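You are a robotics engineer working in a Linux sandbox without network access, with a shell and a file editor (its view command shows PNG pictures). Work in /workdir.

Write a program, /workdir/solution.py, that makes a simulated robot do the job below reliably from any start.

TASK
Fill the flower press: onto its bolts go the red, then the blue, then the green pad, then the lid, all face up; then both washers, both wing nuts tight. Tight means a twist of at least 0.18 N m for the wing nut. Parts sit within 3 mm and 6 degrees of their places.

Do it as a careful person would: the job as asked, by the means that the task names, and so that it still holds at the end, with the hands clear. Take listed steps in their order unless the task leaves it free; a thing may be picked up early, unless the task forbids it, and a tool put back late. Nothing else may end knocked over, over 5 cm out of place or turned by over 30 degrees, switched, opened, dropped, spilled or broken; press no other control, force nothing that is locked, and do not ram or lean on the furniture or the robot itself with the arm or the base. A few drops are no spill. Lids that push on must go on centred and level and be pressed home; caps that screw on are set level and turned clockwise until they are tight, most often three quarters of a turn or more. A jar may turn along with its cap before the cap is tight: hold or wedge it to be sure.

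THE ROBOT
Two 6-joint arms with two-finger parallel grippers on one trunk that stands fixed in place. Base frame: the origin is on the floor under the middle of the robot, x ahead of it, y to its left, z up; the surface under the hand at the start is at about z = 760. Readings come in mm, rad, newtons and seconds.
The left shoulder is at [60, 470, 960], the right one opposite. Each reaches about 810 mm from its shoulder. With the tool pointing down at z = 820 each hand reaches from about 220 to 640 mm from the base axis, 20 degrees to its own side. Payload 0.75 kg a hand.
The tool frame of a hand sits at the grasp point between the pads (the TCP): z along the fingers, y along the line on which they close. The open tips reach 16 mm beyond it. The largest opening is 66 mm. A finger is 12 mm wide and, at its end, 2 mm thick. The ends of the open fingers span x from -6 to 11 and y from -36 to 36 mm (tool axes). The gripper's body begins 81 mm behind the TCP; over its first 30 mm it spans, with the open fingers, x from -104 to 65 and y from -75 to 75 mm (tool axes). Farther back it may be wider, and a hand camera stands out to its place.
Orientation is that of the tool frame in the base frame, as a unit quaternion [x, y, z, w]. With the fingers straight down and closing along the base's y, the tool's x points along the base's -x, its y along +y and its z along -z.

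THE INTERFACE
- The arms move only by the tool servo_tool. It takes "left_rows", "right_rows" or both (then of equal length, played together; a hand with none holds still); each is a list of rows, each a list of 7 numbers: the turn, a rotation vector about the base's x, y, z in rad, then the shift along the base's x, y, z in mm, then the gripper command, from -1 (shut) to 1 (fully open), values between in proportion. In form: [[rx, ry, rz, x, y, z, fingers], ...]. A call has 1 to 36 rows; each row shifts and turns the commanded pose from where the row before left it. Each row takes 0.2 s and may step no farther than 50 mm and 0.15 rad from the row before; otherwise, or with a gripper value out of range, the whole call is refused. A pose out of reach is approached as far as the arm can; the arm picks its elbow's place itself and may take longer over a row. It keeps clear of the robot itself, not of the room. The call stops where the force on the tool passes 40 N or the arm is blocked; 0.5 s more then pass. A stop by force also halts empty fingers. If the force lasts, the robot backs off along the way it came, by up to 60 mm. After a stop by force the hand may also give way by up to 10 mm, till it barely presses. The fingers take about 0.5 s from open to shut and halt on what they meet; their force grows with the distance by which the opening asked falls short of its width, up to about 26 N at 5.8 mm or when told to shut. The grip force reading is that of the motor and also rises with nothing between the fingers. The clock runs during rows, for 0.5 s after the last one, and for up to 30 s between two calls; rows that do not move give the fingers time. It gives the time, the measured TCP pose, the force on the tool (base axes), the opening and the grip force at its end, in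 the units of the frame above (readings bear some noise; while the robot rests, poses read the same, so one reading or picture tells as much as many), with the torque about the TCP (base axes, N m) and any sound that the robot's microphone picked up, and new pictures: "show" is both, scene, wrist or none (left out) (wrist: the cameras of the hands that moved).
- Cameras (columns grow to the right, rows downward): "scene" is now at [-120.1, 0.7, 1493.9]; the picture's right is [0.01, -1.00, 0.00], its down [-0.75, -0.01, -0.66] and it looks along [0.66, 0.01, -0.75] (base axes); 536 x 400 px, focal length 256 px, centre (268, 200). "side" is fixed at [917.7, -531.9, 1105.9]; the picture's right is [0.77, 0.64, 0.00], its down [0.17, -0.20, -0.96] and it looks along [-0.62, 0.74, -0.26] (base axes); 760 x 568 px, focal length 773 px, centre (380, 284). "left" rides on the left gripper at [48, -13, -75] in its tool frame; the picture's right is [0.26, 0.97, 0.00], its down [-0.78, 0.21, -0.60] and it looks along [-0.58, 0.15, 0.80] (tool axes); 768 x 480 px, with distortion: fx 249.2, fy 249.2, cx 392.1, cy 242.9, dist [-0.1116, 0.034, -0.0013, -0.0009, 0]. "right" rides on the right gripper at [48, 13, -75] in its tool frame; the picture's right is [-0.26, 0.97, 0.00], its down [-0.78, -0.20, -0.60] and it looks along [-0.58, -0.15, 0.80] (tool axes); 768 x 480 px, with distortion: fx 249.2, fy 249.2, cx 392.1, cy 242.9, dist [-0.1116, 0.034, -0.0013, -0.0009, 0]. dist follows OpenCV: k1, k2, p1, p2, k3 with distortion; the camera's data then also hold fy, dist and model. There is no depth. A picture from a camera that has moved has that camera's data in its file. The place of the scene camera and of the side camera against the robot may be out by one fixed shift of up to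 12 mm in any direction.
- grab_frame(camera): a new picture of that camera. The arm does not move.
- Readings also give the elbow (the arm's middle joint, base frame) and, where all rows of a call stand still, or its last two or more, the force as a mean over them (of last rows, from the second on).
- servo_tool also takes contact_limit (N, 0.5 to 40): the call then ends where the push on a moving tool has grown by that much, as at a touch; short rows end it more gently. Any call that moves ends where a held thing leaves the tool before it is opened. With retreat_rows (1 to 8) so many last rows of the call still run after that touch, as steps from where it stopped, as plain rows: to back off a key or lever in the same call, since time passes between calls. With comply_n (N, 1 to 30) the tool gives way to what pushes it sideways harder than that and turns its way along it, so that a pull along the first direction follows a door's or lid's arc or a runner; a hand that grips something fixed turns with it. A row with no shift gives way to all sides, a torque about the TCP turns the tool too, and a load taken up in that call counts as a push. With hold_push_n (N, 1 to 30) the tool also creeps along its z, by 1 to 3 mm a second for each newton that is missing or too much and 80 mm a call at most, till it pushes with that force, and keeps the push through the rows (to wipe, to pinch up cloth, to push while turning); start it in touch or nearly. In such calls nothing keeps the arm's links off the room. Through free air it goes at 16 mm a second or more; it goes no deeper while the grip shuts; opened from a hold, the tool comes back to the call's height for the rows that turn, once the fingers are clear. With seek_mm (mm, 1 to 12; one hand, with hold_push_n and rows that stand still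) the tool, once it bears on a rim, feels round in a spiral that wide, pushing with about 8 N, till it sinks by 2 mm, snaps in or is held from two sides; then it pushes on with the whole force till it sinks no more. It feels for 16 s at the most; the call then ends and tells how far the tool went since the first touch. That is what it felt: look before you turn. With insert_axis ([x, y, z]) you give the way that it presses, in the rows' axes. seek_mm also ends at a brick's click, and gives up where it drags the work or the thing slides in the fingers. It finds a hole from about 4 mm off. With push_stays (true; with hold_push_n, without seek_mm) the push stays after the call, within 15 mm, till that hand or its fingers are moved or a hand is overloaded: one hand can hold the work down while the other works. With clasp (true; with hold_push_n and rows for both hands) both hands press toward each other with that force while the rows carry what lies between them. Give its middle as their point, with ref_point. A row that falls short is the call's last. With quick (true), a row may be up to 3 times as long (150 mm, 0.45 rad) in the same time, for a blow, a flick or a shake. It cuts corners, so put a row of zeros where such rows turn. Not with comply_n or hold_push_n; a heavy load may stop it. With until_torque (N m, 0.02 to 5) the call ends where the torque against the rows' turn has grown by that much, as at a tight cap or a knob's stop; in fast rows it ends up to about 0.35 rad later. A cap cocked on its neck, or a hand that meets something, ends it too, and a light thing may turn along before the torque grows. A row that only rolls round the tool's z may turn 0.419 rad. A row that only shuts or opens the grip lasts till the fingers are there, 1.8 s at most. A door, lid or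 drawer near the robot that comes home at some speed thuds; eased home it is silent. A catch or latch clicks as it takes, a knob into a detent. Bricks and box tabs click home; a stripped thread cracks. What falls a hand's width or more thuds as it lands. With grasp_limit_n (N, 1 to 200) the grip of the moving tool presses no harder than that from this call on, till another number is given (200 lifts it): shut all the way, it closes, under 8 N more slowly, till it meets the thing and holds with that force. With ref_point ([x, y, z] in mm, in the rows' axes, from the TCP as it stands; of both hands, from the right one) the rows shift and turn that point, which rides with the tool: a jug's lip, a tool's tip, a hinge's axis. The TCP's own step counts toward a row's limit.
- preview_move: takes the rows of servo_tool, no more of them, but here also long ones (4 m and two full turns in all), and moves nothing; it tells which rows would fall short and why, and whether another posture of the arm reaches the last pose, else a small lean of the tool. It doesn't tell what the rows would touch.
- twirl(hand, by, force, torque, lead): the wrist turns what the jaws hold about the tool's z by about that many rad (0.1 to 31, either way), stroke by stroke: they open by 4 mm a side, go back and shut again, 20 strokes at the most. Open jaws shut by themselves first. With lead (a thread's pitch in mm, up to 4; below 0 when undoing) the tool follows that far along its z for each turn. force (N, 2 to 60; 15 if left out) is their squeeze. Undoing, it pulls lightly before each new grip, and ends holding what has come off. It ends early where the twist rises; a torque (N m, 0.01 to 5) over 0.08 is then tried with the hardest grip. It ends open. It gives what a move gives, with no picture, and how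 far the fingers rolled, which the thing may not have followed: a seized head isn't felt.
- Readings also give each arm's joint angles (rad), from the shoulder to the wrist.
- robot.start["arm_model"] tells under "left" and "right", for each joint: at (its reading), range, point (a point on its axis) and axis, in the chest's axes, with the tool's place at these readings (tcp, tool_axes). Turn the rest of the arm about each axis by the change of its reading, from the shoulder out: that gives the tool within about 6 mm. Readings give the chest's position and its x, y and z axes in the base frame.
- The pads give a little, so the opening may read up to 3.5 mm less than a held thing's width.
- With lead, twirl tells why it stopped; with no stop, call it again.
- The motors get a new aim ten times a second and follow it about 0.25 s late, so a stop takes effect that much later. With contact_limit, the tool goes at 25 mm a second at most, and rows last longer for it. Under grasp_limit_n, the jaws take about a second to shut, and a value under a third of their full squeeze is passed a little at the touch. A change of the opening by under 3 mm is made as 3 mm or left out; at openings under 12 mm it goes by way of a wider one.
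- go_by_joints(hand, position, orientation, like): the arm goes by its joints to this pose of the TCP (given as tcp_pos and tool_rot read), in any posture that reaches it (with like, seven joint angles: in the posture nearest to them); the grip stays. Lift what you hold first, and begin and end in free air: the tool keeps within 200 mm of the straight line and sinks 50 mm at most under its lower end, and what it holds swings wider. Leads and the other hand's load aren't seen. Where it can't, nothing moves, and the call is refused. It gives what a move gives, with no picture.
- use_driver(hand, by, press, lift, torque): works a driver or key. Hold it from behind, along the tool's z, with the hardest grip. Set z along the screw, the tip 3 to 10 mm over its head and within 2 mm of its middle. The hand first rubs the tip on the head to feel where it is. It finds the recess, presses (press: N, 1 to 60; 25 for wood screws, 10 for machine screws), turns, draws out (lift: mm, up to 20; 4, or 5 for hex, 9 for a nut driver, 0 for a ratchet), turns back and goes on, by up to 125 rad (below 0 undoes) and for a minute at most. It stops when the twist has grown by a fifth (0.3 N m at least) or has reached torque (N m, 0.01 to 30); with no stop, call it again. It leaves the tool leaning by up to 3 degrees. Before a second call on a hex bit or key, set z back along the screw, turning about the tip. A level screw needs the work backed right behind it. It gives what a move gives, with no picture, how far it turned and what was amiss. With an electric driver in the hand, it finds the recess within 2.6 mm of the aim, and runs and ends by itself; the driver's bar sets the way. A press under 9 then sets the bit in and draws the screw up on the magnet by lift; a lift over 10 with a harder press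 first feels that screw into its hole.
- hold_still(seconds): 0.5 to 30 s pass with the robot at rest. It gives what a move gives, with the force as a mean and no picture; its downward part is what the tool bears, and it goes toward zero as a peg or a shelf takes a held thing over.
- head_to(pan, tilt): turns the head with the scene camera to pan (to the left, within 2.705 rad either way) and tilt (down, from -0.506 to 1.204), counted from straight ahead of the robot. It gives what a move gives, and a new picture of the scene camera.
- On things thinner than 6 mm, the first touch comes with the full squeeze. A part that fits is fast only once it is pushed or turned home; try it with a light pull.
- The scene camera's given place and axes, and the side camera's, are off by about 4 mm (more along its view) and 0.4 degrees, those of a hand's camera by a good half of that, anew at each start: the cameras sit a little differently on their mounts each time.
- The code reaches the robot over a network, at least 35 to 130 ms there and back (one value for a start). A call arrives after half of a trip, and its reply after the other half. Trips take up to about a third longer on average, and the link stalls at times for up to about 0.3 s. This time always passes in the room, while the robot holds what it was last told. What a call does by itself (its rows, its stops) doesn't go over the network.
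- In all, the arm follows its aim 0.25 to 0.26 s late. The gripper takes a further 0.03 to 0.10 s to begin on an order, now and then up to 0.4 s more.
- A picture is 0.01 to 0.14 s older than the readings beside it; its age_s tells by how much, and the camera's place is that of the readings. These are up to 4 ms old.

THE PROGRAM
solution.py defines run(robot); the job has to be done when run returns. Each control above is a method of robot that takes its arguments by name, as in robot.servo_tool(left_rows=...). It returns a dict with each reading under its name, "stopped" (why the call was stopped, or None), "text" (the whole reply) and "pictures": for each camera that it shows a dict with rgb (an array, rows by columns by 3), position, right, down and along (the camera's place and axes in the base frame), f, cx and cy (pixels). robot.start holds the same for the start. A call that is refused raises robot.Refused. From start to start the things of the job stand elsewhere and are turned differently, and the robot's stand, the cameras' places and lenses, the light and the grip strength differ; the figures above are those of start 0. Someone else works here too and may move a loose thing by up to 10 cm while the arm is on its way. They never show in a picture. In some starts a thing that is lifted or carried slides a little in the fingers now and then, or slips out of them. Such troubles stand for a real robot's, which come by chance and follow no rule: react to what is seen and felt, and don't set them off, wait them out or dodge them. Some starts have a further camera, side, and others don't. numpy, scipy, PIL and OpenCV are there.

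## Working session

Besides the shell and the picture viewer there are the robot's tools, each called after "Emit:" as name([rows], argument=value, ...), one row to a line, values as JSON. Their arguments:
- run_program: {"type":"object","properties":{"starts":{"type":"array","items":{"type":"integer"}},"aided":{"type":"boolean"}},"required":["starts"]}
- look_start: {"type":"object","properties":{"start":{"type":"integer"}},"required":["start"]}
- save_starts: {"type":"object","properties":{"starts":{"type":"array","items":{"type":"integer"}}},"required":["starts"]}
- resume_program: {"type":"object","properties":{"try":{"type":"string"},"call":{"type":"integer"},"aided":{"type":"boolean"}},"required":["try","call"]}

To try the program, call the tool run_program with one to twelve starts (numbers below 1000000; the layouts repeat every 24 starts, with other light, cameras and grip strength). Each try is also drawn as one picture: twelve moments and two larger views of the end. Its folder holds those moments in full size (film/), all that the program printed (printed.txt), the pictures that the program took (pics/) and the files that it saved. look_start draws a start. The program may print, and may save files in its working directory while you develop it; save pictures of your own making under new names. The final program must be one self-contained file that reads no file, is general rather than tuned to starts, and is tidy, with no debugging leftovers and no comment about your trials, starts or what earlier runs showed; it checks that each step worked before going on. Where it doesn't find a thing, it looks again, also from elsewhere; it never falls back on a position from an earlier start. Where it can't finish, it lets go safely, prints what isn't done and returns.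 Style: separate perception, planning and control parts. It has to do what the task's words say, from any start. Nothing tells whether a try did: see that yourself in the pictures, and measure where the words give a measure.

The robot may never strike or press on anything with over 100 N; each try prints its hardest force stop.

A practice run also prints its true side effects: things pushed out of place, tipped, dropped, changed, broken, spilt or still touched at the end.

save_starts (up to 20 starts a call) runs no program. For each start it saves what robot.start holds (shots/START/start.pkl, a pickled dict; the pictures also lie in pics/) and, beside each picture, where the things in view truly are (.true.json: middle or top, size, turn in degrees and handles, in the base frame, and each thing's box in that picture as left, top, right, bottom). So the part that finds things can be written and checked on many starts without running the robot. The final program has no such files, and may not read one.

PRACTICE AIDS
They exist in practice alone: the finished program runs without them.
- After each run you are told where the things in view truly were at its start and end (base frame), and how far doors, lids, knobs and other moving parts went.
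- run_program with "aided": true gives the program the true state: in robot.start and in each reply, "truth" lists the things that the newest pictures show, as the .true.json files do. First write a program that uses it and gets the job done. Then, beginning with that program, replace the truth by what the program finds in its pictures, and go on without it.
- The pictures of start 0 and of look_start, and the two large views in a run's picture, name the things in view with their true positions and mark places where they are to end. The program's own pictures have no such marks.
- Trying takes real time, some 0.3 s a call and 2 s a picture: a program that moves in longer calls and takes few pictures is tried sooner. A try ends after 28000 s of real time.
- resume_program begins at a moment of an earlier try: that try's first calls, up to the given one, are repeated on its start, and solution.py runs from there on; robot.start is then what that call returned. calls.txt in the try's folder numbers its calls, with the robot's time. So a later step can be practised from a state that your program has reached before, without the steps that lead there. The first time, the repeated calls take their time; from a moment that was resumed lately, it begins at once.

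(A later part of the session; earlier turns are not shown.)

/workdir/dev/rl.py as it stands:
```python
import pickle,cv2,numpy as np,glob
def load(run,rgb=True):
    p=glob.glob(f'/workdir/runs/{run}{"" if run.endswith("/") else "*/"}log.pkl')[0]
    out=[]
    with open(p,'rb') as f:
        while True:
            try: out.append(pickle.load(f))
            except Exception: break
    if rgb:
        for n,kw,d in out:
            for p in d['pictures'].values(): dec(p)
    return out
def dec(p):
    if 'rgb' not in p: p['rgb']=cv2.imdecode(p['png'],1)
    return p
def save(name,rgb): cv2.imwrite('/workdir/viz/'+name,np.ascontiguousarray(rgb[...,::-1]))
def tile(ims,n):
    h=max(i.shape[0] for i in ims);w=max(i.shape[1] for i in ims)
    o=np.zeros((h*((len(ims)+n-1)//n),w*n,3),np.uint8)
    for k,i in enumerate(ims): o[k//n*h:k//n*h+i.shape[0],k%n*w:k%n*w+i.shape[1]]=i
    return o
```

```bash
cd /workdir; ls runs | tail -30; ls runs/048_start180 | head -20; cat runs/048_start180/printed.txt; cat runs/048_start179/printed.txt; cat dev/probe2.py; cat dev/wipe.py; cat dev/play.py
```

```text
045_start154
046_start154
047_start156
047_start157
047_start158
047_start159
047_start160
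047_start161
047_start162
047_start163
047_start164
047_start165
047_start166
047_start167
048_start174
048_start175
048_start176
048_start177
048_start178
048_start179
048_start180
048_start181
048_start182
048_start183
048_start184
048_start185
049_start179
050_start179
051_start180
052_start180
calls.txt
film
film.png
pics
printed.txt
solution.py
Setback in 'put the red pad on': the red pad has tipped in the fingers
Setback in 'put the blue pad on': the blue pad sticks on the bolts
Setback in 'put the blue pad on': the blue pad has tipped in the fingers
Setback in 'put the blue pad on': the blue pad is no longer where it was
Setback in 'put the blue pad on': the blue pad can't be made out in the fingers
Setback in 'put the blue pad on': the left hand is held up
Setback in 'put the blue pad on': the blue pad can't be made out in the fingers
Setback in 'put the blue pad on': the left hand is held up
Setback in 'put the blue pad on': the blue pad can't be made out in the fingers
Setback in 'put the blue pad on': the left hand is held up
Setback in 'put the blue pad on': the left hand is held up
Not done: put the blue pad on; put the green pad on; put the lid on; find both washers; put the left washer on; put the right washer on; find both wing nuts; stand the wing nuts up; tighten the right wing nut; tighten the left wing nut; slide the press back to its place
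Setback in 'put the left washer on': stopped in row 9 (left hand): the held thing left the tool; the commanded pose is now the measured one
Setback in 'stand the wing nuts up': the wing nut is not in sight
Setback in 'stand the wing nuts up': the wing nut is not in sight
Setback in 'stand the wing nuts up': the wing nut is not in sight
Setback in 'stand the wing nuts up': the wing nut is not in sight
Setback in 'stand the wing nuts up': the wing nut is not in sight
Setback in 'stand the wing nuts up': the wing nut is not in sight
Setback in 'stand the wing nuts up': the wing nut is not in sight
Setback in 'stand the wing nuts up': the wing nut is not in sight
Setback in 'stand the wing nuts up': the wing nut is not in sight
Setback in 'stand the wing nuts up': the wing nut is not in sight
Not done: stand the wing nuts up; tighten the right wing nut; tighten the left wing nut; slide the press back to its place
def run(robot):
    s = robot.start
    print({k: s[k] for k in ("clock", "left_tcp_pos", "left_tool_rot", "left_force", "left_wrist_torque", "left_opening") if k in s})
    r = robot.grab_frame(camera="left")
    for t in r.get("truth") or []:
        if any(w in str(t.get("name")) for w in ("base", "cornflower")): print(t)
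import numpy as np
from scipy.spatial.transform import Rotation as Ro
def run(robot):
    S={'r':robot.start,'g':2*42/66-1}
    def go(rot=(0,0,0),d=(0,0,0),n=5,g=None,**k):
        if g is not None: S['g']=2*g/66-1
        S['r']=robot.servo_tool(right_rows=[list(np.array(rot)/n)+list(np.array(d)/n)+[S['g']]]*n,**k); return S['r']
    R=lambda:Ro.from_quat(S['r']['right_tool_rot']).as_matrix()
    tip=lambda:np.array(S['r']['right_tcp_pos'])+R()@[3,0,15.8]
    def say(m): print(m,tip().round(1),S['r']['right_force'],S['r']['right_opening'],S['r'].get('stopped'))
    def stuck():
        go(g=4,n=4); o=S['r']['right_opening']; go(g=42,n=4); print('probe opening',o); return o>7
    say('start'); print(R().round(2)); z0=tip()[2]
    robot.grab_frame(camera='right')
    for kind in KINDS:
        y=R()[:,1]*[1,1,0]; x=np.cross(y,[0,0,1.])
        if kind=='probe': stuck(); continue
        if kind[0]=='A':
            go(d=(0,0,-45-kind[1]),n=10); say('down'); go(d=y*kind[2],n=5); say('drag'); go(d=(0,0,45+kind[1])); go(d=-y*kind[2])
        if kind[0]=='B':
            p=list(R()@[3,0,15.8]); go(rot=y*kind[2],n=6,ref_point=p); go(d=(0,0,-45-kind[1]),n=10); say('down'); robot.grab_frame(camera='right'); go(d=(0,0,45+kind[1])); go(rot=-y*kind[2],n=6,ref_point=list(R()@[3,0,15.8]))
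        if kind[0]=='C':
            go(d=(0,0,-45-kind[1]),n=10); say('down'); go(rot=(0,0,kind[2]),n=5,ref_point=list(R()@[3,21,15.8])); say('twist'); go(d=(0,0,45+kind[1])); go(rot=(0,0,-kind[2]))
        robot.hold_still(seconds=.5); robot.grab_frame(camera='right'); print(kind)
        if not stuck(): break
"exec this with RUN set: loads the run's own solution; play(upto) replays it"
import sys,time; sys.path.insert(0,'/workdir/dev')
from rl import *
import os; os.chdir('/tmp')
exec(compile(open(f'/workdir/runs/{RUN}/solution.py').read(),f'/workdir/runs/{RUN}/solution.py','exec'))
_s=open('/workdir/dev/core.py').read(); exec(_s[_s.index('def draw'):_s.index('def calibrated')]); exec(_s[_s.index('TN='):_s.index('def toest')])
class Stop(BaseException): pass
class Playback:
    class Refused(Exception): pass
    def __init__(s,upto):
        s.L=load(RUN+'/',False); s.start=s.L[0][2]; s.n=1; s.upto=upto; s.truth=None
        for p in s.start['pictures'].values(): dec(p)
    def __getattr__(s,name):
        def g(**kw):
            if s.n>min(s.upto,len(s.L)-1): raise Stop
            n,k,d=s.L[s.n]; assert n==name,(s.n,n,name); s.n+=1
            if 'refused' in d: raise s.Refused(d['refused'])
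            if d.get('truth'): s.truth=d['truth']
            return {**d,'pictures':{c:dec(dict(p)) for c,p in d['pictures'].items()}}
        return g
_ji=Job.__init__
def _j(s,r):
    global job; job=s; _ji(s,r)
Job.__init__=_j
def play(upto=1e9,quiet=True):
    global PB,_say
    if quiet: _say=lambda *a:None
    PB=Playback(upto)
    try: run(PB)
    except Stop: pass
```

```bash
cd /workdir; cat src/46_planner*
```

```text
# ======================================================================================
# Planning 2: which arm, which grip, where to, and by which way
# ======================================================================================

OUTWARD = {"left": 1, "right": -1}
HOPELESS = 25.0                                     # no plan may cost more
OVERHEAD = TABLE_Z + 90                             # above all things of the job
STROKE_END = {"left": -45 * DEG, "right": -135 * DEG}       # of the last joint; keeps the hand's back outward
WRIST_TURN = 160 * DEG
EASY_REACH = 550.0                                  # from the shoulder, for a hand that points straight down


class Move(namedtuple("Move", "arm part grips_for choice goal cost")):
    """An arm is to take a part to the pose `goal`."""

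    @property
    def grip(self):
        """The chosen grip, for the part as it is now believed to lie."""
        return self.grips_for(self.part)[self.choice]


# A move as it was tried: which way the fingers pointed, and the point where the part was to go.
Attempt = namedtuple("Attempt", "arm part direction target")


def least_gap(points, obstacles, margin=0.0):
    return np.min(gaps_to(points, obstacles) - margin)


def turned_goals(T, count, cost=0.0):
    return [Goal(T @ level_pose(0, 0, 0, 2 * np.pi * i / count), cost) for i in range(count)]


class Planner:
    def __init__(self, scene, arms):
        self.scene, self.arms, self.failures = scene, arms, []

    def other(self, arm):
        return next(other for other in self.arms.values() if other is not arm)

    def other_hand(self, arm):
        return gripper(round(self.other(arm).opening)), self.other(arm).tool

    # ---- What a pose costs

    @staticmethod
    def strain(arm, tool):
        """Grows toward the limits of the arm's reach and of its wrist, and as the hand's body nears the table."""
        slack, height = arm.kin.slack(tool), apply(tool, Gripper.BODY_CORNERS)[:, 2].min() - TABLE_Z
        q = arm.kin.solve(tool, 0.13) if slack > 9 and height > 4 else None
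        if q is None or arm.kin.solve(shifted(tool, UP * 55)) is None:
            return np.inf
        return (1.5 * ramp(slack, 45, 10) ** 2 + 1.5 * ramp(height, 26, 4) ** 2 + ramp(q[4], 0.75, 0.25)
                + ramp(abs(q[3]), 0.9, 2.0) + 0.5 * ramp(np.abs(arm.kin.limits - q[:, None]).min(), 0.3, 0.0) + 0.05 * abs(q[5]))

    def crowding(self, arm, tool, opening, but=None):
        """Grows as the hand nears a thing; the fingertips may graze what is right under them."""
        skin = gripper(opening).skin
        points, back = apply(tool, skin), FINGERTIP[2] - skin[:, 2]
        obstacles = self.scene.obstacles(but) + [self.other_hand(arm)] * self.other(arm).holds_press
        gap = least_gap(points + np.outer(back < 60, 4 * UP), obstacles, 0.03 * back)
        return np.inf if gap < 0.5 or points[:, 2].min() < TABLE_Z - 2 else 2.5 * ramp(gap, 5, 0.5) ** 2

    def pinches_more(self, grip, part):
        """Would the closing fingers catch something besides the part?"""
        swept = np.linspace(*(finger_corners(FINGER_CUTS[:1], grip.opening, side) for side in (-1, 1)), 14).reshape(-1, 3)
        return least_gap(apply(grip.tool, swept) + UP * 2, self.scene.obstacles(part)) < 0

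    # ---- Choosing a move

    def best_goal(self, arm, part, hold, opening, goals, bound=HOPELESS):
        """The goal that is cheapest for a part held at the pose `hold` in the tool's frame, with its whole cost."""
        best, to_tool = None, invert(hold)
        options = [Goal(goal.pose, goal.cost + self.strain(arm, goal.pose @ to_tool)) for goal in goals if goal.cost < bound]
        for T, cost in sorted(options, key=lambda goal: goal.cost)[:12]:
            if cost < bound:
                cost += self.crowding(arm, T @ to_tool, opening, part)
            if cost < bound:
                best, bound = Goal(T, cost), cost - 0.03
        return best

    def _distrust(self, arm, part, grip, goals):
        """Grows with each failed attempt of this kind, so that the next one is made another way."""
        return 0.7 * sum(failure.arm is arm and failure.part is part and failure.direction @ grip.tool[:3, 2] > 0.99
                         and any(flat_distance(failure.target, goal.pose[:3, 3]) < 25 for goal in goals)
                         for failure in self.failures) ** 2

    def choose(self, arms, part, grips_for, goals, bound=HOPELESS):
        """The cheapest way for one of the arms to take the part to one of the goals, or None."""
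        best, cheapest, grips = None, min((goal.cost for goal in goals), default=HOPELESS), grips_for(part)
        picks = [(grip.cost + self.strain(arm, grip.tool) + self._distrust(arm, part, grip, goals), arm, i)
                 for arm in arms for i, grip in enumerate(grips)]
        for cost, arm, i in sorted(picks, key=lambda pick: pick[0]):
            if cost + cheapest < bound and not self.pinches_more(grips[i], part):
                tool, opening = grips[i][:2]
                cost += self.crowding(arm, tool, opening, part)
                goal = self.best_goal(arm, part, invert(tool) @ part.pose, opening, goals, bound - cost)
                if goal:
                    best, bound = Move(arm, part, grips_for, i, goal.pose, cost + goal.cost), cost + goal.cost - 0.03
        return best

    # ---- Places to put things

    def _working_y(self, arm):
        """How far toward its own side the arm needs the press in order to turn a nut."""
        shoulder = arm.kin.shoulder
        aside = np.sqrt(max(EASY_REACH ** 2 - (self.scene.press.middle[0] - shoulder[0]) ** 2, 200 ** 2))
        return shoulder[1] - OUTWARD[arm.side] * (aside + BOLT_X)

    def waiting_room(self, points, worker):
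        """How far the worker's nut would be, at these points, from where the press slides and the other hand holds it."""
        press, sign = self.scene.press, OUTWARD[worker.side]
        x, y = press.middle[:2]
        ends = {arm.side: OUTWARD[arm.side] * max(OUTWARD[arm.side] * np.array([y, self._working_y(arm)]))
                for arm in self.arms.values()}
        half_x, half_y = np.abs(press.pose[:2, :2]) @ [SLAB_LENGTH / 2, SLAB_WIDTH / 2]
        from_lane = np.maximum.reduce([np.abs(points[..., 0] - x) - half_x, points[..., 1] - ends["left"] - half_y,
                                       ends["right"] - half_y - points[..., 1]])
        return np.minimum(from_lane, flat_distance(points, (x, self._working_y(worker) - sign * BOLT_X, 0)) - 150)

    def free_spots(self, part, carrier, user):
        """A few roomy points of the table or the rack, each with a cost, where `carrier` can leave a small part for `user`.
        They keep near the rack, because white things farther back look like bare table."""
        scene, inland = self.scene, ndimage.distance_transform_edt(self.scene.table) * AREA_CELL
        safe = (inland > 30) & ((AREA[..., 0] < scene.rack[0, 3] + 205) | (flat_distance(AREA, part.middle) < 15))
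        bays = apply(scene.rack, Rack.bays)
        points, inland = np.vstack([AREA[safe], bays]), np.append(inland[safe], np.full(len(bays), 60))
        room = np.append(scene.distance_to_things(part)[safe], gaps_to(bays + UP * 10, scene.things(part)))
        cost = (3 * ramp(room, 55, 25) ** 2 + 3 * ramp(inland, 75, 30) ** 2 + flat_distance(points, part.middle) / 500
                + np.maximum(flat_distance(points, user.kin.shoulder) - EASY_REACH + 10, 0) / 20
                + (np.maximum(flat_distance(points, carrier.kin.shoulder) - EASY_REACH - 50, 0) / 40) ** 2)
        if part in scene.nuts:
            cost += (8 if carrier is user else 1) * ramp(self.waiting_room(points, user), 52, 32)
        cost[room < 25] = np.inf
        spots = []
        while len(spots) < 5 and cost.min() < HOPELESS:
            spots.append((points[cost.argmin()], cost.min()))
            cost += 6 * ramp(flat_distance(points, spots[-1][0]), 75, 15) ** 2
        return spots

    def _rising_cost(self, arm, part, T):
        """What it will cost to take a part that lies at T with the hand leaning toward its top, so as to stand it up."""
        grips = [grip for grip in span_grips(Part(part.name, part.shape, T)) if grip.tool[:3, 2] @ T[:3, 2] < -0.45]
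        costs = [(self.strain(arm, grip.tool), grip) for grip in grips[::2]]
        return min([6] + [cost + self.crowding(arm, grip.tool, grip.opening, part) for cost, grip in costs if cost < 6])

    def table_goals(self, part, carrier, user, attitudes):
        """The attitudes, which are goals about the origin, turned every way on free spots."""
        goals = [Goal(level_pose(*point, yaw * DEG) @ T, cost + extra + 3 * (carrier is not user))
                 for point, cost in self.free_spots(part, carrier, user) for T, extra in attitudes for yaw in range(0, 360, 30)]
        return [Goal(T, cost + (T[2, 2] < 0.5 and self._rising_cost(user, part, T))) for T, cost in goals]

    def relay(self, part, user):
        """The cheapest move that gets a small part upright or at least nearer to `user`, or None."""
        shape = part.shape
        if tilt_of(part.pose) < 35 * DEG:
            ways = [(grips_for, [Goal(np.eye(4), 0)]) for grips_for in (upright_grips, askew_grips)[:1 + isinstance(shape, Nut)]]
        else:
            as_it_lies = Goal(shifted(part.pose, -np.append(part.middle[:2], apply(part.pose, shape.hull)[:, 2].min())), 7)
            sense = np.sign(part.pose[2, 1])
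            tipped = [Goal(shape.resting(0, sense * tip * DEG), cost) for tip, cost in ((0, 0), (10, 0.2), (19, 0.9), (27, 2.5))]
            if tilt_of(part.pose) > 105 * DEG:
                tipped.append(Goal(shape.resting(0, sense * np.pi / 2), 4))
            ways = [(span_grips, tipped + [as_it_lies]), (axis_grips, [as_it_lies])]
        best = None
        for (grips_for, attitudes), arm in itertools.product(ways, (user, self.other(user))):
            goals = self.table_goals(part, arm, user, attitudes)
            best = self.choose([arm], part, grips_for, goals, best.cost if best else HOPELESS) or best
        return best

    def _slab_places(self, slab):
        """Goals for a slab to lie face up on the rack."""
        places = [self.scene.rack @ pose(place) for place in Rack.places]
        return [goal for T in places if least_gap(apply(T, slab.shape.skin), self.scene.things(slab)) > 3
                for goal in turned_goals(T, 2, flat_distance(T[:3, 3], self.scene.press.middle) / 300)]

    def relay_slab(self, slab):
        """The cheapest move to the rack that leaves a slab face up or, failing that, better placed; or None."""
        places, tilt = self._slab_places(slab), tilt_of(slab.pose)
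        elsewhere = [Goal(T, cost) if tilt < np.pi / 2 else Goal(slab.shape.turned_over(T), cost + 12)
                     for T, cost in places if flat_distance(T[:3, 3], slab.middle) > 30 or np.sin(tilt) > 0.2]
        ways = [(slab_grips, elsewhere)]
        if abs(slab.pose[2, 1]) > 0.45:
            ways.append((edge_grips, [Goal(hinged(T, Y_AXIS * side * SLAB_WIDTH / 2, -X_AXIS * side * roll * DEG), cost + (roll - 40) / 20)
                                      for T, cost in places for side in (-1, 1) for roll in (40, 50, 60, 68)]))
        if tilt > 130 * DEG:
            ways.append((end_grips, [Goal(hinged(T, X_AXIS * end * SLAB_LENGTH / 2, Y_AXIS * end * pitch * DEG), cost + (pitch - 60) / 8)
                                     for T, cost in places for end in (-1, 1) for pitch in (60, 70, 80)]))
        moves = (self.choose(self.arms.values(), slab, *way) for way in ways)
        return min(filter(None, moves), key=lambda move: move.cost, default=None)

    def can_slide(self, goal):
        """Is the press's straight way to the goal free, and on the table?"""
        press = self.scene.press
        step, obstacles = step_between(press.pose, goal), self.scene.obstacles(press)
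        edge = shell(Prism.board(SLAB_LENGTH, SLAB_WIDTH, 3, 7))
        enough = min(12.0, least_gap(apply(press.pose, edge), obstacles) - 3)
        swept = np.vstack([apply(nudged(press.pose, step * share), edge) for share in (0.2, 0.5, 1.0)])
        return least_gap(swept, obstacles) > enough and self.scene.on_table(swept).mean() > 0.98

    def slide(self, goals):
        """The cheapest move that slides the press to one of the goals, or None."""
        return self.choose(self.arms.values(), self.scene.press, press_grips, [goal for goal in goals if self.can_slide(goal.pose)])

    def way_home(self, home):
        """The slide that leaves the press nearest to its home, yet clear of the rack; or None."""
        now = self.scene.press.pose
        return self.slide([Goal(shifted(nudged(now, step_between(now, home) * share), X_AXIS * back), 15 * (1 - share) + back / 12)
                           for share in (1, 0.9, 0.75, 0.5) for back in (0, 8, 16, 24)])

    def make_room(self, plan):
        """The shortest slide of the press after which `plan` finds a move, or None."""
        press, now = self.scene.press, self.scene.press.pose
        for x, y in sorted(itertools.product((0, -12, -25, 15, 40), range(-200, 201, 40)), key=np.linalg.norm)[1:]:
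            move = self.slide([Goal(shifted(now, (x, y, 0)), 0)])
            if move:
                press.pose = shifted(now, 0.85 * np.array([x, y, 0]))
                helps, press.pose = plan(), now
                if helps:
                    return move
        return None

    def press_goals(self, worker, bolt, home):
        """Poses of the press, near its home, in which `worker` can turn a nut on the bolt."""
        now, goals = self.scene.press.pose, []
        askew = wrap(yaw_of(self.scene.rack) - yaw_of(home), np.pi)
        for x, y, share in itertools.product(range(-48, 13, 12), range(-220, 221, 10), (0, 0.5, 1)):
            T = nudged(home, np.array([x, y, 0, 0, 0, share * askew]))
            tool = self.stroke_start(worker, apply(T, bolt.tip))
            cost = (flat_distance(T[:3, 3], now[:3, 3]) + flat_distance(T[:3, 3], home[:3, 3])) / 200 + abs(share * askew)
            if worker.kin.slack(tool) > 22:
                goals.append(Goal(T, cost + 2 * self.strain(worker, tool)))
        free = (goal for goal in sorted(goals, key=lambda goal: goal.cost) if goal.cost < HOPELESS and self.can_slide(goal.pose))
        return list(itertools.islice(free, 60))

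    # ---- Strokes that turn a nut

    @staticmethod
    def azimuth_at(arm, point, wrist):
        """Which way a hand faces that points straight down at a point with its last joint at `wrist`."""
        return azimuth_of(point - arm.kin.shoulder - arm.kin.stand) + wrist + arm.kin.sense * arm.kin.offsets[5]

    def stroke_start(self, arm, hub):
        return hub_tool(hub, self.azimuth_at(arm, hub, STROKE_END[arm.side] + np.pi))

    def stroke(self, arm, tool, hub, angle):
        """The joint path that turns a pose by the angle about the upright through `hub`."""
        turns = np.linspace(0, angle, int(abs(angle) / 0.14) + 2)[1:]
        return [self.joints(arm, pose(hub, turn(UP * part)) @ shifted(tool, -hub), [0]) for part in turns]

    # ---- Paths

    @staticmethod
    def joints(arm, tool, leeway=(0, 2, 5, 10, 20, 35, -10, -30)):
        """Joint angles for the pose or, if it is out of reach, for one that is nearer by some of the leeway."""
        inward = unit((arm.kin.shoulder - tool[:3, 3]) * [1, 1, 0])
        for distance in leeway:
            q = arm.kin.solve(shifted(tool, inward * distance), 0.03)
            if q is not None:
                return q
        raise Setback("a pose is out of the %s arm's reach" % arm.side)

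    def line(self, arm, start, end):
        step = step_between(start, end)
        count = int(max(np.linalg.norm(step[:3]) / 8, np.linalg.norm(step[3:]) / 0.05)) + 1
        return [self.joints(arm, nudged(start, step * (i + 1) / count)) for i in range(count)]

    def route(self, arm, tool, floor=0.0):
        """Joint paths up, across and down to a pose, as low as the things on the way allow but not under `floor`."""
        skin = gripper(round(max(arm.opening, arm.fingers))).skin[::3]
        if arm.load:
            skin = np.vstack([skin, apply(arm.load.hold, arm.load.part.shape.skin)])
        obstacles = self.scene.obstacles() + [self.other_hand(arm)]

        def raised(T, height):
            return shifted(T, UP * max(0.0, height - apply(T, skin)[:, 2].min()))

        best, widest = None, -np.inf
        for height in np.unique(np.maximum(TABLE_Z + np.array([35, 60, 84, 104, 135, 190]), floor)):
            start, end = raised(arm.tool, height), raised(tool, height)
            try:
                first, last = self.joints(arm, start), self.joints(arm, end)
                count = int(np.abs((last - first) * [600, 500, 400, 220, 220, 130]).max() / 18) + 2
                across = [self.joints(arm, raised(arm.kin.tool(q), height)) for q in np.linspace(first, last, count)]
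                legs = self.line(arm, arm.tool, start), across, self.line(arm, end, tool)
            except Setback:
                continue
            gap = least_gap(np.vstack([apply(arm.kin.tool(q), skin) for q in across]), obstacles)
            if gap > widest + 1:
                best, widest = legs, gap
            if gap > 12:
                break
        if widest < 2:
            raise Setback("the %s hand has no free way" % arm.side)
        return best

    # ---- Where to look from

    @staticmethod
    def viewpoint(arm, camera, point, distance, axes, slant=0.14, floor=OVERHEAD):
        """A pose with about these axes that shows the point from a distance; it leans as far as reach demands."""
        outward, skin = unit((point - arm.kin.shoulder) * [1, 1, 0]), gripper(FULL_OPENING).skin
        for lean in np.arange(0, 61, 3) * DEG:
            R = turn(np.cross(outward, UP) * lean) @ axes
            T = pose(point - R @ (camera.mount[:3, 3] + unit([-slant, 0, 1]) * distance), R)
            T = shifted(T, UP * max(0.0, floor + 8 - apply(T, skin)[:, 2].min()))
            if arm.kin.solve(T, 0.12) is not None and arm.kin.slack(T) > 22:
                return T
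        return None

    def close_viewpoints(self, arm, camera, part, point, low):
        """Poses all around that show the place from overhead or from low down, the clearest first."""
        points, clear = point + circle(10) * min(0.5 * part.shape.size, 70), camera.clear_pixels(FULL_OPENING)
        blockers, options = self.scene.things(part) + [self.other_hand(arm)], []
        distance, floor = (135, point[2] + 22) if low else (185 if part.shape.small else 215, OVERHEAD)
        for wrist in np.array([-35, 35, 100, -100, 0] if low else [0, 70, -70, 135, -135]) * DEG:
            T = self.viewpoint(arm, camera, point, distance, hand_axes(self.azimuth_at(arm, point, wrist)), 0.3, floor)
            if T is not None and self.crowding(arm, T, FULL_OPENING) < 0.1:
                options.append((round(camera.sees(T @ camera.mount, points, clear, blockers).mean() * 3), T))
        return [T for _, T in sorted(options, key=lambda option: -option[0])]

    def peeks(self, arm, camera, tool, points):
        """Two poses beside this one from which the camera sees the points past the load, from different sides."""
        clear, shape, options = camera.clear_pixels(arm.opening), arm.load.part.shape, []
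        for radius, direction in itertools.product((20, 35, 50) if shape.small else (20, 35, 50, 70, 95, 120), circle(16)):
            T = shifted(tool, radius * direction)
            if arm.kin.solve(T) is not None and least_gap(apply(T, gripper(FULL_OPENING).skin), [self.other_hand(arm)]) > 8:
                place = T @ camera.mount
                shown = camera.sees(place, points, clear, [(shape, T @ arm.load.hold)]).mean()
                options.append((4 * shown - radius / 150, (place[:3, 3] - points.mean(0))[:2], T))
        if not options:
            raise Setback("there is no room to look at the bolts")
        _, sight, first = max(options, key=lambda option: option[0])
        sideways = unit(sight)[::-1] * [1, -1]
        return [max(options, key=lambda option: option[0] + min(abs(option[1] @ sideways) / 60, 1))[2], first]
```

```bash
cd /workdir; grep -n "BOLT_TOP\b.*=\|BOLT_X.*=\|SLAB_LENGTH.*=" src/*.py | head; ls runs | grep -E "start(12|36|60|84|108|132|156|180)$"; sed -n '/put the red pad on/,/find both washers/p' runs/040_start132/trace.txt | cut -c1-190 | head -120
```

```text
src/20_shapes.py:8:SLAB_LENGTH, SLAB_WIDTH = 180.0, 50.0
src/20_shapes.py:11:BOLT_X, BOLT_RADIUS, BOLT_TOP = 74.0, 3.0, 68.6
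011_start12
025_start36
035_start108
040_start132
047_start156
048_start180
051_start180
052_start180
  90   237 == put the red pad on cpu 123
  90   237 pick left red pad (290.1 -2.6 773.2 y91.4 t0.1) stacking_grips c0.1 lean 10/10 goal (444.6 101.8 773.8 y87.8 t0.0)
  96   254  _follow -> red pad Slab 0.85 n175 d[-0.13 -0.    0.23  0.08 -0.06  0.06]
  99   257  _follow -> red pad Slab 0.79 n177 d[-0.26  0.    0.21 -0.09  0.03  0.  ]
 101   261  _lower_around -> miss [ 0.43 -0.65 -0.54 -0.13 -0.09  0.12]
 102   263  shut_on -> True 49.0
 106   271 held_pose -> [ 0.18 -0.1  -0.17  0.46 -0.09 -0.07] False
 106   271 _follow -> press Press 0.66 n87 d[ 1.61 -0.65 -0.74 -0.28 -0.26  1.47]
 106   271 _follow -> press Bolt 0.71 n37 d[-0.04  0.04 -0.06 -0.07 -0.09  0.02]
 106   271 _follow -> press Bolt 0.64 n27 d[ 0.16  0.   -0.03  0.   -0.02  0.07]
 109   276 held_pose -> [ 0.15 -0.1  -0.32  0.43 -0.   -0.04] False
 109   276 _follow -> press Press 0.62 n108 d[-0.46 -0.08  0.81 -0.11  0.28 -0.89]
 109   276 _follow -> press Bolt 0.66 n51 d[ 0.21  0.2  -0.09  0.16 -0.08 -0.08]
 109   276 _follow -> press Bolt 0.78 n18 d[ 1.42  0.63 -0.06 -0.04  0.08  0.59]
 117   292 _touch_down -> landing [-0.39 -0.08] miss [ 0.25  0.09  3.88 -0.48  0.   -0.45] F[ 1.1 -2.   0.3]
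 117   292 depth_on -> 3.3
 119   294 held_pose -> [-0.02 -0.07 -0.3   0.3  -3.56 -0.02] False
 119   294 depth_on -> 0.1
 127   307 _touch_down -> landing [-0.6   0.28] miss [ 0.19 -0.1   1.19  0.05  0.26 -0.02] F[-0.3  0.6  0.7]
 127   307 depth_on -> 1.2
 130   311 held_pose -> [ 8.9   0.1  -0.15 -1.78 -7.59  0.2 ] True
 130   311 depth_on -> 1.1
 134   320 _touch_down -> landing [0.24 0.22] miss [-0.33 -0.08  0.61  0.06  0.01 -0.06] F[-2.   1.8 -0.2]
 134   320 depth_on -> 0.6
 136   321 held_pose -> [-9.16 -0.18 -0.48  2.07  0.13 -0.09] False
 136   321 depth_on -> -0.2
 140   330 _touch_down -> landing [ 0.51 -0.1 ] miss [ 0.21 -0.71  3.52 -0.65 -0.36 -0.03] F[-0.8  2.1 -0.2]
 140   330 depth_on -> 2.7
 143   333 held_pose -> [-3.89 -0.24 -0.57  2.66 -4.23  0.  ] False
 143   333 depth_on -> 5.9
 144   337 let_go (444.3 104.4 779.5 y88.7 t3.8)
 148   343 _follow -> red pad Slab 0.85 n185 d[ 0.75 -6.36 -0.06 -0.23  0.14  0.03]
 148   343 inspect red pad [444.98  98.47 782.71]
 158   360  print_share -> red 0.67
 158   360  print_share -> red 0.67
 158   360  print_share -> red 0.67
 158   360  _accept -> red pad True 0.79 (444.8 98.1 773.6 y88.7 t0.4)
 158   360 inspect press [445.02 102.07 773.79]
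 167   376  _accept -> press True 0.68 (445.0 98.9 759.7 y88.6 t0.3)
 167   376 == put the blue pad on cpu 129
 167   376 pick left blue pad (363.0 213.5 773.0 y91.3 t0.1) stacking_grips c0.2 lean 15/15 goal (444.9 99.0 782.7 y-91.4 t0.3)
 172   389  _follow -> blue pad Slab 0.86 n170 d[-0.27  0.32 -0.99 -0.44  0.1   0.03]
 175   392  _follow -> blue pad Slab 0.81 n176 d[-0.09 -0.62  0.16 -0.02 -0.05 -0.01]
 178   396  _lower_around -> miss [-0.29  0.62 -0.45  0.44 -0.22 -0.27]
 179   403  shut_on -> True 49.0
 184   416 held_pose -> [ 0.77 -0.14  0.15  0.15 -0.02 -0.47] False
 184   416 _follow -> press Press 0.68 n89 d[-0.18 -0.66 -0.42 -0.25 -0.38  0.3 ]
 184   416 _follow -> press Bolt 0.75 n35 d[-0.43  0.17 -0.15 -0.03 -0.01  0.14]
 184   416 _follow -> press Bolt 0.69 n17 d[ 1.66 -0.13  0.2  -0.01  0.07  0.9 ]
 187   422 held_pose -> [ 0.77 -0.15  0.05  0.41  0.02 -0.48] False
 187   422 _follow -> press Press 0.70 n103 d[ 1.28 -0.34 -0.07 -0.22  0.14 -0.33]
 187   422 _follow -> press Bolt 0.71 n46 d[ 0.58  0.1   0.25 -0.12  0.1  -0.19]
 187   422 _follow -> press Bolt 0.75 n15 d[ 1.66  0.51 -0.22  0.    0.04  0.78]
 195   438 _touch_down -> landing [ 0.07 -0.08] miss [ 0.82 -1.2   4.33 -0.35 -0.32 -0.2 ] F[-0.8  0.6  0. ]
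 195   438 depth_on -> 3.9
 197   439 held_pose -> [ 0.53 -0.14 -0.11  0.25 -3.45 -0.46] False
 197   439 depth_on -> 0.1
 202   449 _touch_down -> landing [-0.53  0.28] miss [ 1.67 -1.86  7.62 -0.35 -0.49 -0.09] F[ 0.8 -0.1  0.1]
 202   449 depth_on -> 7.2
 204   450 held_pose -> [ 0.53 -0.13 -0.09  0.4  -3.49 -0.51] False
 204   450 depth_on -> 7.4
 205   454 let_go (445.2 99.8 787.6 y-91.0 t0.3)
 209   460 _follow -> blue pad Slab 0.84 n173 d[-0.05 -0.07  0.37 -0.08  0.61  0.01]
 209   460 == put the green pad on cpu 134
 209   460 pick left green pad (285.1 211.7 773.0 y91.3 t0.1) stacking_grips c0.2 lean 15/15 goal (445.1 98.9 791.7 y-90.9 t0.3)
 213   470  _follow -> green pad Slab 0.87 n170 d[ 0.01  0.45 -0.17 -0.24  0.01  0.03]
 216   473  _follow -> green pad Slab 0.84 n173 d[ 0.06 -0.56 -0.1   0.07 -0.27  0.01]
 218   476  _lower_around -> miss [-0.66  0.64 -0.58  0.11 -0.01  0.05]
 219   483  shut_on -> True 49.0
 224   497 held_pose -> [ 0.15 -0.12  0.08  0.24 -0.07 -0.32] False
 224   497 _follow -> press Press 0.59 n87 d[ 1.3   0.03 -1.03 -0.54 -0.65  1.42]
 224   497 _follow -> press Bolt 0.73 n34 d[-0.74  0.88 -0.28 -0.09 -0.06  0.26]
 224   497 _follow -> press Bolt 0.63 n21 d[ 1.09 -0.03 -0.04  0.01  0.01  0.58]
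 227   502 held_pose -> [ 0.12 -0.08 -0.25 -0.35  0.1  -0.09] False
 227   502 _follow -> press Press 0.69 n93 d[ 1.35 -0.44 -0.2  -0.6  -0.11 -0.99]
 227   502 _follow -> press Bolt 0.64 n38 d[ 0.56  0.6   0.15 -0.2   0.12 -0.19]
 227   502 _follow -> press Bolt 0.82 n13 d[-0.34  0.21 -0.49  0.08  0.08 -0.17]
 230   511 _touch_down -> landing [0.14 0.25] miss [ 0.81 -1.14  4.07 -0.39 -0.38 -0.35] F[ 1.8 -1.9  2. ]
 230   511 depth_on -> 3.6
 232   512 held_pose -> [-0.15 -0.17 -0.31  0.49 -4.08 -0.46] False
 232   512 depth_on -> -0.9
 237   522 _touch_down -> landing [0.02 0.42] miss [ 0.28 -0.86 -0.58  0.08 -0.2  -0.19] F[-3.6  1.5  4.6]
 237   522 depth_on -> -1.1
 239   522 held_pose -> [-0.13 -0.16 -0.3   0.34 -3.81 -0.42] False
 239   522 depth_on -> -1.4
 244   532 _touch_down -> landing [-0.15  0.15] miss [ 0.25 -0.34 -0.11 -0.22 -0.64  0.11] F[-2.   1.8  3.1]
 244   532 depth_on -> -1.3
 246   533 held_pose -> [-0.14 -0.17 -0.31  0.32 -3.9  -0.41] False
 246   533 depth_on -> -1.2
 250   541 _touch_down -> landing [-0.55  0.37] miss [ 1.79 -2.21  8.44 -0.71 -0.59 -0.12] F[ 2.2 -1.9 -0.6]
 250   541 depth_on -> 6.5
 252   542 held_pose -> [-0.16 -0.15 -0.32  0.44 -3.87 -0.45] False
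 252   542 depth_on -> 6.4
 253   546 let_go (443.5 102.1 797.3 y-90.4 t0.9)
 257   552 _follow -> green pad Slab 0.80 n173 d[ 0.5  -0.15  1.07 -0.01  0.31  0.08]
 257   552 == put the lid on cpu 139
 257   552 pick left lid (458.5 -34.6 768.3 y-2.7 t9.9) stacking_grips c6.9 lean 13/15 goal (445.4 99.9 800.7 y-90.4 t0.4)
 261   561  _follow -> lid Slab 0.79 n136 d[-0.48  0.59  0.38  0.16 -0.02 -0.01]
 264   564  _follow -> lid Slab 0.83 n134 d[ 0.13 -0.04 -0.18  0.06 -0.07  0.03]
 269   571  _lower_around -> miss [ 0.31  0.23 -0.98  0.1   0.26 -0.01]
 270   573  shut_on -> True 49.2
 274   583 held_pose -> [-0.64 -0.01  0.19  0.04 -0.07 -0.14] False
 274   583 _follow -> press Press None
 274   583 _follow -> press Bolt None
 274   583 _follow -> press Bolt 0.73 n21 d[-2.01  0.52 -0.59  0.02 -0.08 -0.72]
 277   588 held_pose -> [-0.64  0.02  0.22  0.15 -0.1  -0.12] False
 277   588 _follow -> press Press 0.65 n96 d[-0.97  1.42  0.28 -0.2  -0.11 -0.24]
 277   588 _follow -> press Bolt 0.58 n28 d[-0.21  0.88 -0.77 -0.1  -0.04  0.09]
 277   588 _follow -> press Bolt 0.59 n18 d[-0.41  0.23 -0.72  0.12 -0.05 -0.24]
 282   599 _touch_down -> landing [-0.11  0.28] miss [-0.51  0.02 -0.86 -0.04 -0.2   0.03] F[-3.3  1.8  3.1]
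 282   599 depth_on -> -0.9
 284   600 held_pose -> [-0.56 -0.06  0.23  0.13 -0.   -0.13] False
 284   600 depth_on -> -1.0
 290   610 _touch_down -> landing [ 0.27 -0.14] miss [-1.23  0.58  0.05 -0.36 -0.    0.04] F[-0.9  1.   3.6]
 290   610 depth_on -> -0.9
 292   611 held_pose -> [-0.68 -0.06 -0.25  0.02 -0.31 -0.1 ] False
 292   611 depth_on -> -1.0
 296   619 _touch_down -> landing [-0.22  0.41] miss [ 1.26 -2.45  8.93 -0.51 -0.87  0.13] F[ 0.4 -0.5 -0.3]
 296   619 depth_on -> 7.3
 298   620 held_pose -> [-0.78 -0.   -0.34  0.05 -0.5  -0.15] False
```

```bash
cd /workdir; sed -n '/def held_pose/,/^    def [a-z_]*(.*):$/p' src/40_scene.py; sed -n '/def track(/,/def held_pose/p' src/40_scene.py; cat src/35_filter.py
```

```text
    def held_pose(self, view, shape, expected):
        """The pose of a held part in the tool's frame, or None, and whether it has slid from the expected one."""
        own = View(view.raw, view.camera, None, None)
        own.pose, own.clear = view.camera.mount, view.clear
        firm = best_sighting(own, shape, [expected], np.diag([0.8, 0.25, 0.6, 0.02, 0.03, 0.03]) ** 2)
        if firm.support < shape.least_support + 0.2:
            pitch = 8 / shape.size
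            starts = [nudged(expected, np.array([x, 0, z, 0, angle, 0]))
                      for x, z, angle in itertools.product((-4, 0, 4), (0, 3), (-2 * pitch, -pitch, 0, pitch, 2 * pitch))]
            loose = best_sighting(own, shape, starts, np.diag([3, 0.4, 2, 0.06, pitch, 0.06]) ** 2)
            if loose.support > max(firm.support + 0.12, 0.8 * shape.least_support):
                return loose.pose, True
        return (firm.pose if firm.support > 0.8 * shape.least_support else None), False

    # ---- The first look around, while the arms' errors are still unknown

    def _discover(self, view, part):
    def track(self, view, part):
        """Refine the part's pose; False if the view doesn't show it there."""
        sighting = self._follow(view, part, part.shape, 1.0)
        layered = part is self.press and part.shape.height > BASE_HEIGHT
        return bool(sighting) and self.estimator.absorb(part, sighting, 0.8 if layered else 0.08)

    def track_bolt(self, view, bolt):
        sighting = self._follow(view, self.press, bolt, 0.5)
        distance = np.linalg.norm(apply(self.press.pose, bolt.tip) - view.eye)     # from afar, its glints pass for edges
        return bool(sighting) and self.estimator.absorb(self.press, sighting, 0.15 + ramp(distance, 130, 180))

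    def held_pose(self, view, shape, expected):

# ======================================================================================
# Perception 3: one Kalman filter for the arms' errors and the places of the parts
# ======================================================================================

SIDES = ("left", "right")


class Part:
    """A thing of the job and where it is believed to be. `trail` is where to look first once it has no pose."""

    def __init__(self, name, shape, T=None):
        self.name, self.shape, self.pose, self.slot = name, shape, T, None
        self.sure, self.trail = False, None

    @property
    def middle(self):
        return apply(self.pose, self.shape.middle)

    def lose(self, trail):
        self.pose, self.sure, self.trail = None, False, trail


class Estimator:
    """The state holds the small error of the newest view, then for each arm its joint offsets,
    the shift of its stand and its camera's mount, and then the pose of each part."""

    VIEW_ERROR = spread(0.25, 0.25, 0.0012, 0.0012)
    ARM_ERROR = np.array([0.009] * 3 + [0.04] * 3 + [6, 6, 3] + [3] * 3 + [0.005] * 3)

    def __init__(self, kinematics, cameras):
        self.kinematics, self.cameras, self.parts = kinematics, cameras, []
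        self.cov = np.zeros((36, 36))
        self.view, self.view_error = None, np.zeros(6)
        self.doubt_arms()

    def doubt_arms(self):
        self._restart(slice(6, 36), np.diag(np.tile(self.ARM_ERROR, 2) ** 2))

    def forget_arms(self):
        for kinematics in self.kinematics.values():
            kinematics.offsets[:], kinematics.stand[:] = 0, 0
        self.doubt_arms()

    def _restart(self, slot, covariance):
        self.cov[slot], self.cov[:, slot] = 0, 0
        self.cov[slot, slot] = covariance

    def begin(self, view):
        self.view, self.view_error = view, np.zeros(6)
        self._restart(slice(0, 6), self.VIEW_ERROR)
        self._place_view()

    def _place_view(self):
        view = self.view
        view.pose = nudged(self.kinematics[view.side].tool(view.q) @ view.camera.mount, self.view_error)

    def put(self, part, T, covariance):
        """Forget what was known of the part's place and start from this one."""
        if part.slot is None:
            part.slot = slice(len(self.cov), len(self.cov) + 6)
            self.cov = np.pad(self.cov, (0, 6))
            self.parts.append(part)
        part.pose = T
        self._restart(part.slot, covariance)

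    def loosen(self, part, covariance):
        self.cov[part.slot, part.slot] += covariance

    def loosen_height(self, side):
        """An arm bends differently in each posture, which its readings don't show."""
        z = 14 + 15 * SIDES.index(side)
        self.cov[z, z] += 0.8 ** 2

    def _apparent_step(self, point, part=None):
        """How a pose at this point seems to move in the newest view as the state changes."""
        view = self.view
        kinematics, first = self.kinematics[view.side], 6 + 15 * SIDES.index(view.side)
        J = np.eye(6, len(self.cov))
        J[:, first:first + 15] = np.hstack([kinematics.jacobian(view.q, view.eye), np.eye(6, 3),
                                            np.kron(np.eye(2), kinematics.tool(view.q)[:3, :3])])
        J = -carried_step(point - view.eye) @ J
        if part is not None:
            J[:, part.slot] = np.eye(6)
        return J

    def doubt(self, point, part=None):
        """Covariance, as the newest view has it, of the part's pose or of a known pose at this point."""
        J = self._apparent_step(point, part)
        return J @ self.cov @ J.T

    def absorb(self, part, sighting, play=0.08):
        """Take in a sighting from the newest view, unless it contradicts what is known.
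        The edges seen may lie off the part's model by `play`."""
        rows, values = sighting.equations()
        H = rows @ self._apparent_step(part.pose[:3, 3], part)
        residual = values + rows @ step_between(part.pose, self.view.pose @ sighting.in_camera)
        angle = 2 * play / part.shape.size
        S = H @ self.cov @ H.T + np.eye(6) + rows @ spread(play, play, 2 * angle, angle) @ rows.T
        credible = residual @ np.linalg.solve(S, residual) < 60
        if credible:
            self._update(H, residual, S)
        return credible

    def anchor(self, part):
        """Pictures can't tell where the whole scene lies on the floor: take the part's present place as exact."""
        H = np.eye(len(self.cov))[part.slot][[0, 1, 5]]
        self._update(H, np.zeros(3), H @ self.cov @ H.T)

    def absorb_fingers(self, views):
        """Measure a camera's mount against the fully open fingers in its views."""
        camera, first = views[0].camera, 15 + 15 * SIDES.index(views[0].side)
        sighting = finger_sighting(camera, np.array([view.raw for view in views]))
        if sighting.support < 0.8:
            raise Setback("the %s fingers don't show clearly" % camera.side)
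        rows, values = sighting.equations()
        H = -rows @ carried_step(-camera.mount[:3, 3]) @ np.eye(6, len(self.cov), first)
        self._update(H, values + rows @ step_between(np.eye(4), camera.mount @ sighting.in_camera),
                     H @ self.cov @ H.T + np.eye(6) + rows @ spread(0.15, 0.3, 0.002, 0.002) @ rows.T)
        for view in views:
            view.clear = camera.clear_pixels(FULL_OPENING)

    def _update(self, H, residual, S):
        gain = np.linalg.solve(S, H @ self.cov).T
        self.cov -= gain @ S @ gain.T
        self.cov = (self.cov + self.cov.T) / 2
        step = gain @ residual
        self.view_error += step[:6]
        for side, change in zip(SIDES, step[6:36].reshape(2, 15)):
            self.kinematics[side].offsets += change[:6]
            self.kinematics[side].stand += change[6:9]
            self.cameras[side].mount = nudged(self.cameras[side].mount, change[9:])
        for known in self.parts:
            if known.pose is not None:
                known.pose = nudged(known.pose, step[known.slot])
        if self.view:
            self._place_view()
```

```bash
cd /workdir; cat runs/051_start180/printed.txt runs/052_start180/printed.txt | cut -c1-400; sed -n 1,5p runs/048_start180/calls.txt | cut -c1-200; head -3 runs/051_start180/calls.txt | cut -c1-200;  tail -3 runs/051_start180/calls.txt | cut -c1-200; tail -3 runs/052_start180/calls.txt | cut -c1-200; sed -n '/put the red pad on/,/find both washers/p' runs/035_start108/trace.txt | cut -c1-190 | grep -v _follow | head -70
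```

```text
{'clock': 488.0, 'left_tcp_pos': [440.6, 104.6, 841.0], 'left_tool_rot': [0.689, 0.713, -0.111, 0.064], 'left_force': [-2.2, 1.0, 0.7], 'left_wrist_torque': [-0.18, -0.02, 0.08], 'left_opening': 49.0}
{'name': 'flower press base', 'centre': [438.0, 101.0, 794.0], 'size': [180.0, 50.0, 69.0], 'yaw': -92.0, 'tilt': 0, 'foot_top_z': [760.0, 829.0]}
{'name': 'cornflower pad', 'centre': [439.0, 101.0, 833.0], 'size': [180.0, 50.0, 9.0], 'yaw': 88.0, 'tilt': 0, 'foot_top_z': [828.0, 838.0]}
{'clock': 498.0, 'left_tcp_pos': [451.9, 100.6, 822.8], 'left_tool_rot': [0.682, 0.716, -0.116, 0.097], 'left_force': [-7.1, 7.0, 18.7], 'left_wrist_torque': [0.15, 0.37, -0.06], 'left_opening': 49.0}
{'name': 'flower press base', 'centre': [445.0, 96.0, 794.0], 'size': [180.0, 50.0, 69.0], 'yaw': -94.0, 'tilt': 0, 'foot_top_z': [760.0, 829.0]}
{'name': 'cornflower pad', 'centre': [450.0, 98.0, 816.0], 'size': [180.0, 50.0, 9.0], 'yaw': 89.0, 'tilt': 13, 'foot_top_z': [790.0, 842.0]}
1 0.8 s go_by_joints
2 5.3 s servo_tool
3 6.2 s go_by_joints
4 9.0 s servo_tool
5 10.2 s hold_still
1 0.8 s go_by_joints
2 5.3 s servo_tool
3 6.2 s go_by_joints
220 486.9 s servo_tool
221 488.0 s hold_still
222 488.1 s grab_frame
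224 495.2 s servo_tool
225 498.0 s servo_tool
226 498.2 s grab_frame
  71   139 == put the red pad on cpu 28
  71   139 pick left red pad (290.2 -2.0 773.2 y91.4 t0.1) stacking_grips c0.1 lean 10/10 goal (444.5 102.7 773.9 y88.0 t0.1)
  84   176  _lower_around -> miss [-0.37  0.26  0.41  0.32  0.31 -0.03]
  85   178  shut_on -> True 48.8
  89   186 held_pose -> [-0.2  -0.08 -0.27  0.3   0.18  0.02] False
  92   191 held_pose -> [-0.26 -0.08 -0.22  0.2   0.15  0.06] False
  92   191 absorb -> press REJECTED
  97   204 _touch_down -> landing [0.5  0.38] miss [ 0.16  0.    3.33  0.05 -0.62 -0.05] F[-1.7  0.4 -0.7]
  99   205 held_pose -> [-0.3  -0.11 -0.45  0.35 -2.68  0.01] False
  99   205 depth_on -> -0.7
 102   211 _touch_down -> landing [0.25 0.39] miss [-0.52  0.39  4.17  0.15 -0.44 -0.38] F[-1.3  0.9  1.6]
 104   212 held_pose -> [-0.46 -0.11 -0.64  0.44 -5.87  0.03] True
 104   212 depth_on -> -0.6
 109   222 _touch_down -> landing [ 0.23 -0.42] miss [-0.07  0.63  4.99  0.26 -0.51 -0.3 ] F[ 0.4 -0.5  1.7]
 111   223 held_pose -> [-0.1  -0.01 -0.06 -0.09 -3.52 -0.05] False
 111   223 depth_on -> -0.6
 115   231 _touch_down -> landing [ 0.07 -0.15] miss [ 2.07 -1.23  9.76 -0.52 -0.84  0.2 ] F[ 0.   0.1 -0.6]
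 117   232 held_pose -> [-0.21  0.01  0.09 -0.11 -3.57 -0.06] False
 117   232 depth_on -> 8.7
 118   237 let_go (443.8 103.6 779.1 y88.8 t0.9)
 122   242 == put the blue pad on cpu 32
 122   242 pick left blue pad (362.8 214.2 773.1 y91.5 t0.0) stacking_grips c0.2 lean 15/15 goal (445.2 102.7 782.9 y-91.0 t0.1)
 131   258  _lower_around -> miss [ 0.52 -0.32  0.22 -0.07 -0.2  -0.08]
 132   260  shut_on -> True 48.8
 137   274 held_pose -> [-0.38  0.   -0.18  0.11  0.16 -0.09] False
 140   279 held_pose -> [-0.48 -0.   -0.06  0.16  0.15 -0.08] False
 144   290 _touch_down -> landing [-0.04  0.34] miss [ 3.1  -2.02  9.93 -0.7  -0.91  0.37] F[-1.  -1.3 -0.9]
 146   291 held_pose -> [-0.43  0.01 -0.11  0.17  3.33 -0.1 ] False
 146   291 depth_on -> 4.9
 149   298 let_go (444.0 104.6 789.7 y-91.7 t3.3)
 153   303 inspect blue pad [442.62 104.89 793.11]
 163   320 print_share -> blue 0.77
 163   320 print_share -> blue 0.77
 163   320 print_share -> blue 0.77
 163   320 _accept -> blue pad True 0.83 (442.4 105.3 784.5 y-91.7 t0.3)
 163   320 inspect press [445.7  104.1  782.86]
 172   334 _accept -> press True 0.71 (443.3 106.5 760.2 y88.4 t0.1)
 172   334 == put the green pad on cpu 35
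 172   334 pick left green pad (284.8 212.3 772.9 y91.4 t0.0) stacking_grips c0.2 lean 15/15 goal (443.3 106.5 792.2 y-91.6 t0.1)
 187   359  _lower_around -> miss [ 0.38  0.59 -0.42  0.13 -0.03  0.12]
 188   361  shut_on -> True 48.8
 193   375 held_pose -> [-0.14  0.05  0.16 -0.06  0.12  0.02] False
 196   380 held_pose -> [-0.11  0.06  0.23 -0.01  0.06  0.  ] False
 199   390 _touch_down -> landing [ 0.16 -0.47] miss [ 1.86 -0.7  10.1  -0.28 -0.88  0.2 ] F[ 2.9 -0.9 -0.7]
 201   391 held_pose -> [-0.05  0.04  0.08  0.03  0.12 -0.01] False
 201   391 depth_on -> 9.6
 202   394 let_go (441.5 106.2 796.3 y-91.8 t1.0)
 206   400 == put the lid on cpu 38
 206   400 pick left lid (459.2 -33.6 767.6 y177.4 t9.6) stacking_grips c7.1 lean 13/15 goal (443.2 106.1 801.2 y88.5 t0.1)
 218   419  _lower_around -> miss [-0.06 -0.09 -0.81  0.34 -0.14  0.03]
 219   421  shut_on -> True 49.1
 224   432 held_pose -> [ 0.45  0.05 -0.14  0.03  0.09 -0.1 ] False
 227   437 held_pose -> [ 0.39  0.12  0.04  0.04  0.04 -0.06] False
 232   449 _touch_down -> landing [-0.54 -0.09] miss [ 2.34 -1.78  8.73 -0.53 -1.6  -0.26] F[ 1.5 -0.9 -0.2]
 234   450 held_pose -> [ 0.42  0.11  0.1   0.07  0.13 -0.09] False
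 234   450 depth_on -> 8.1
 235   453 let_go (442.2 106.7 802.9 y88.6 t1.6)
 239   459 == find both washers cpu 41
```

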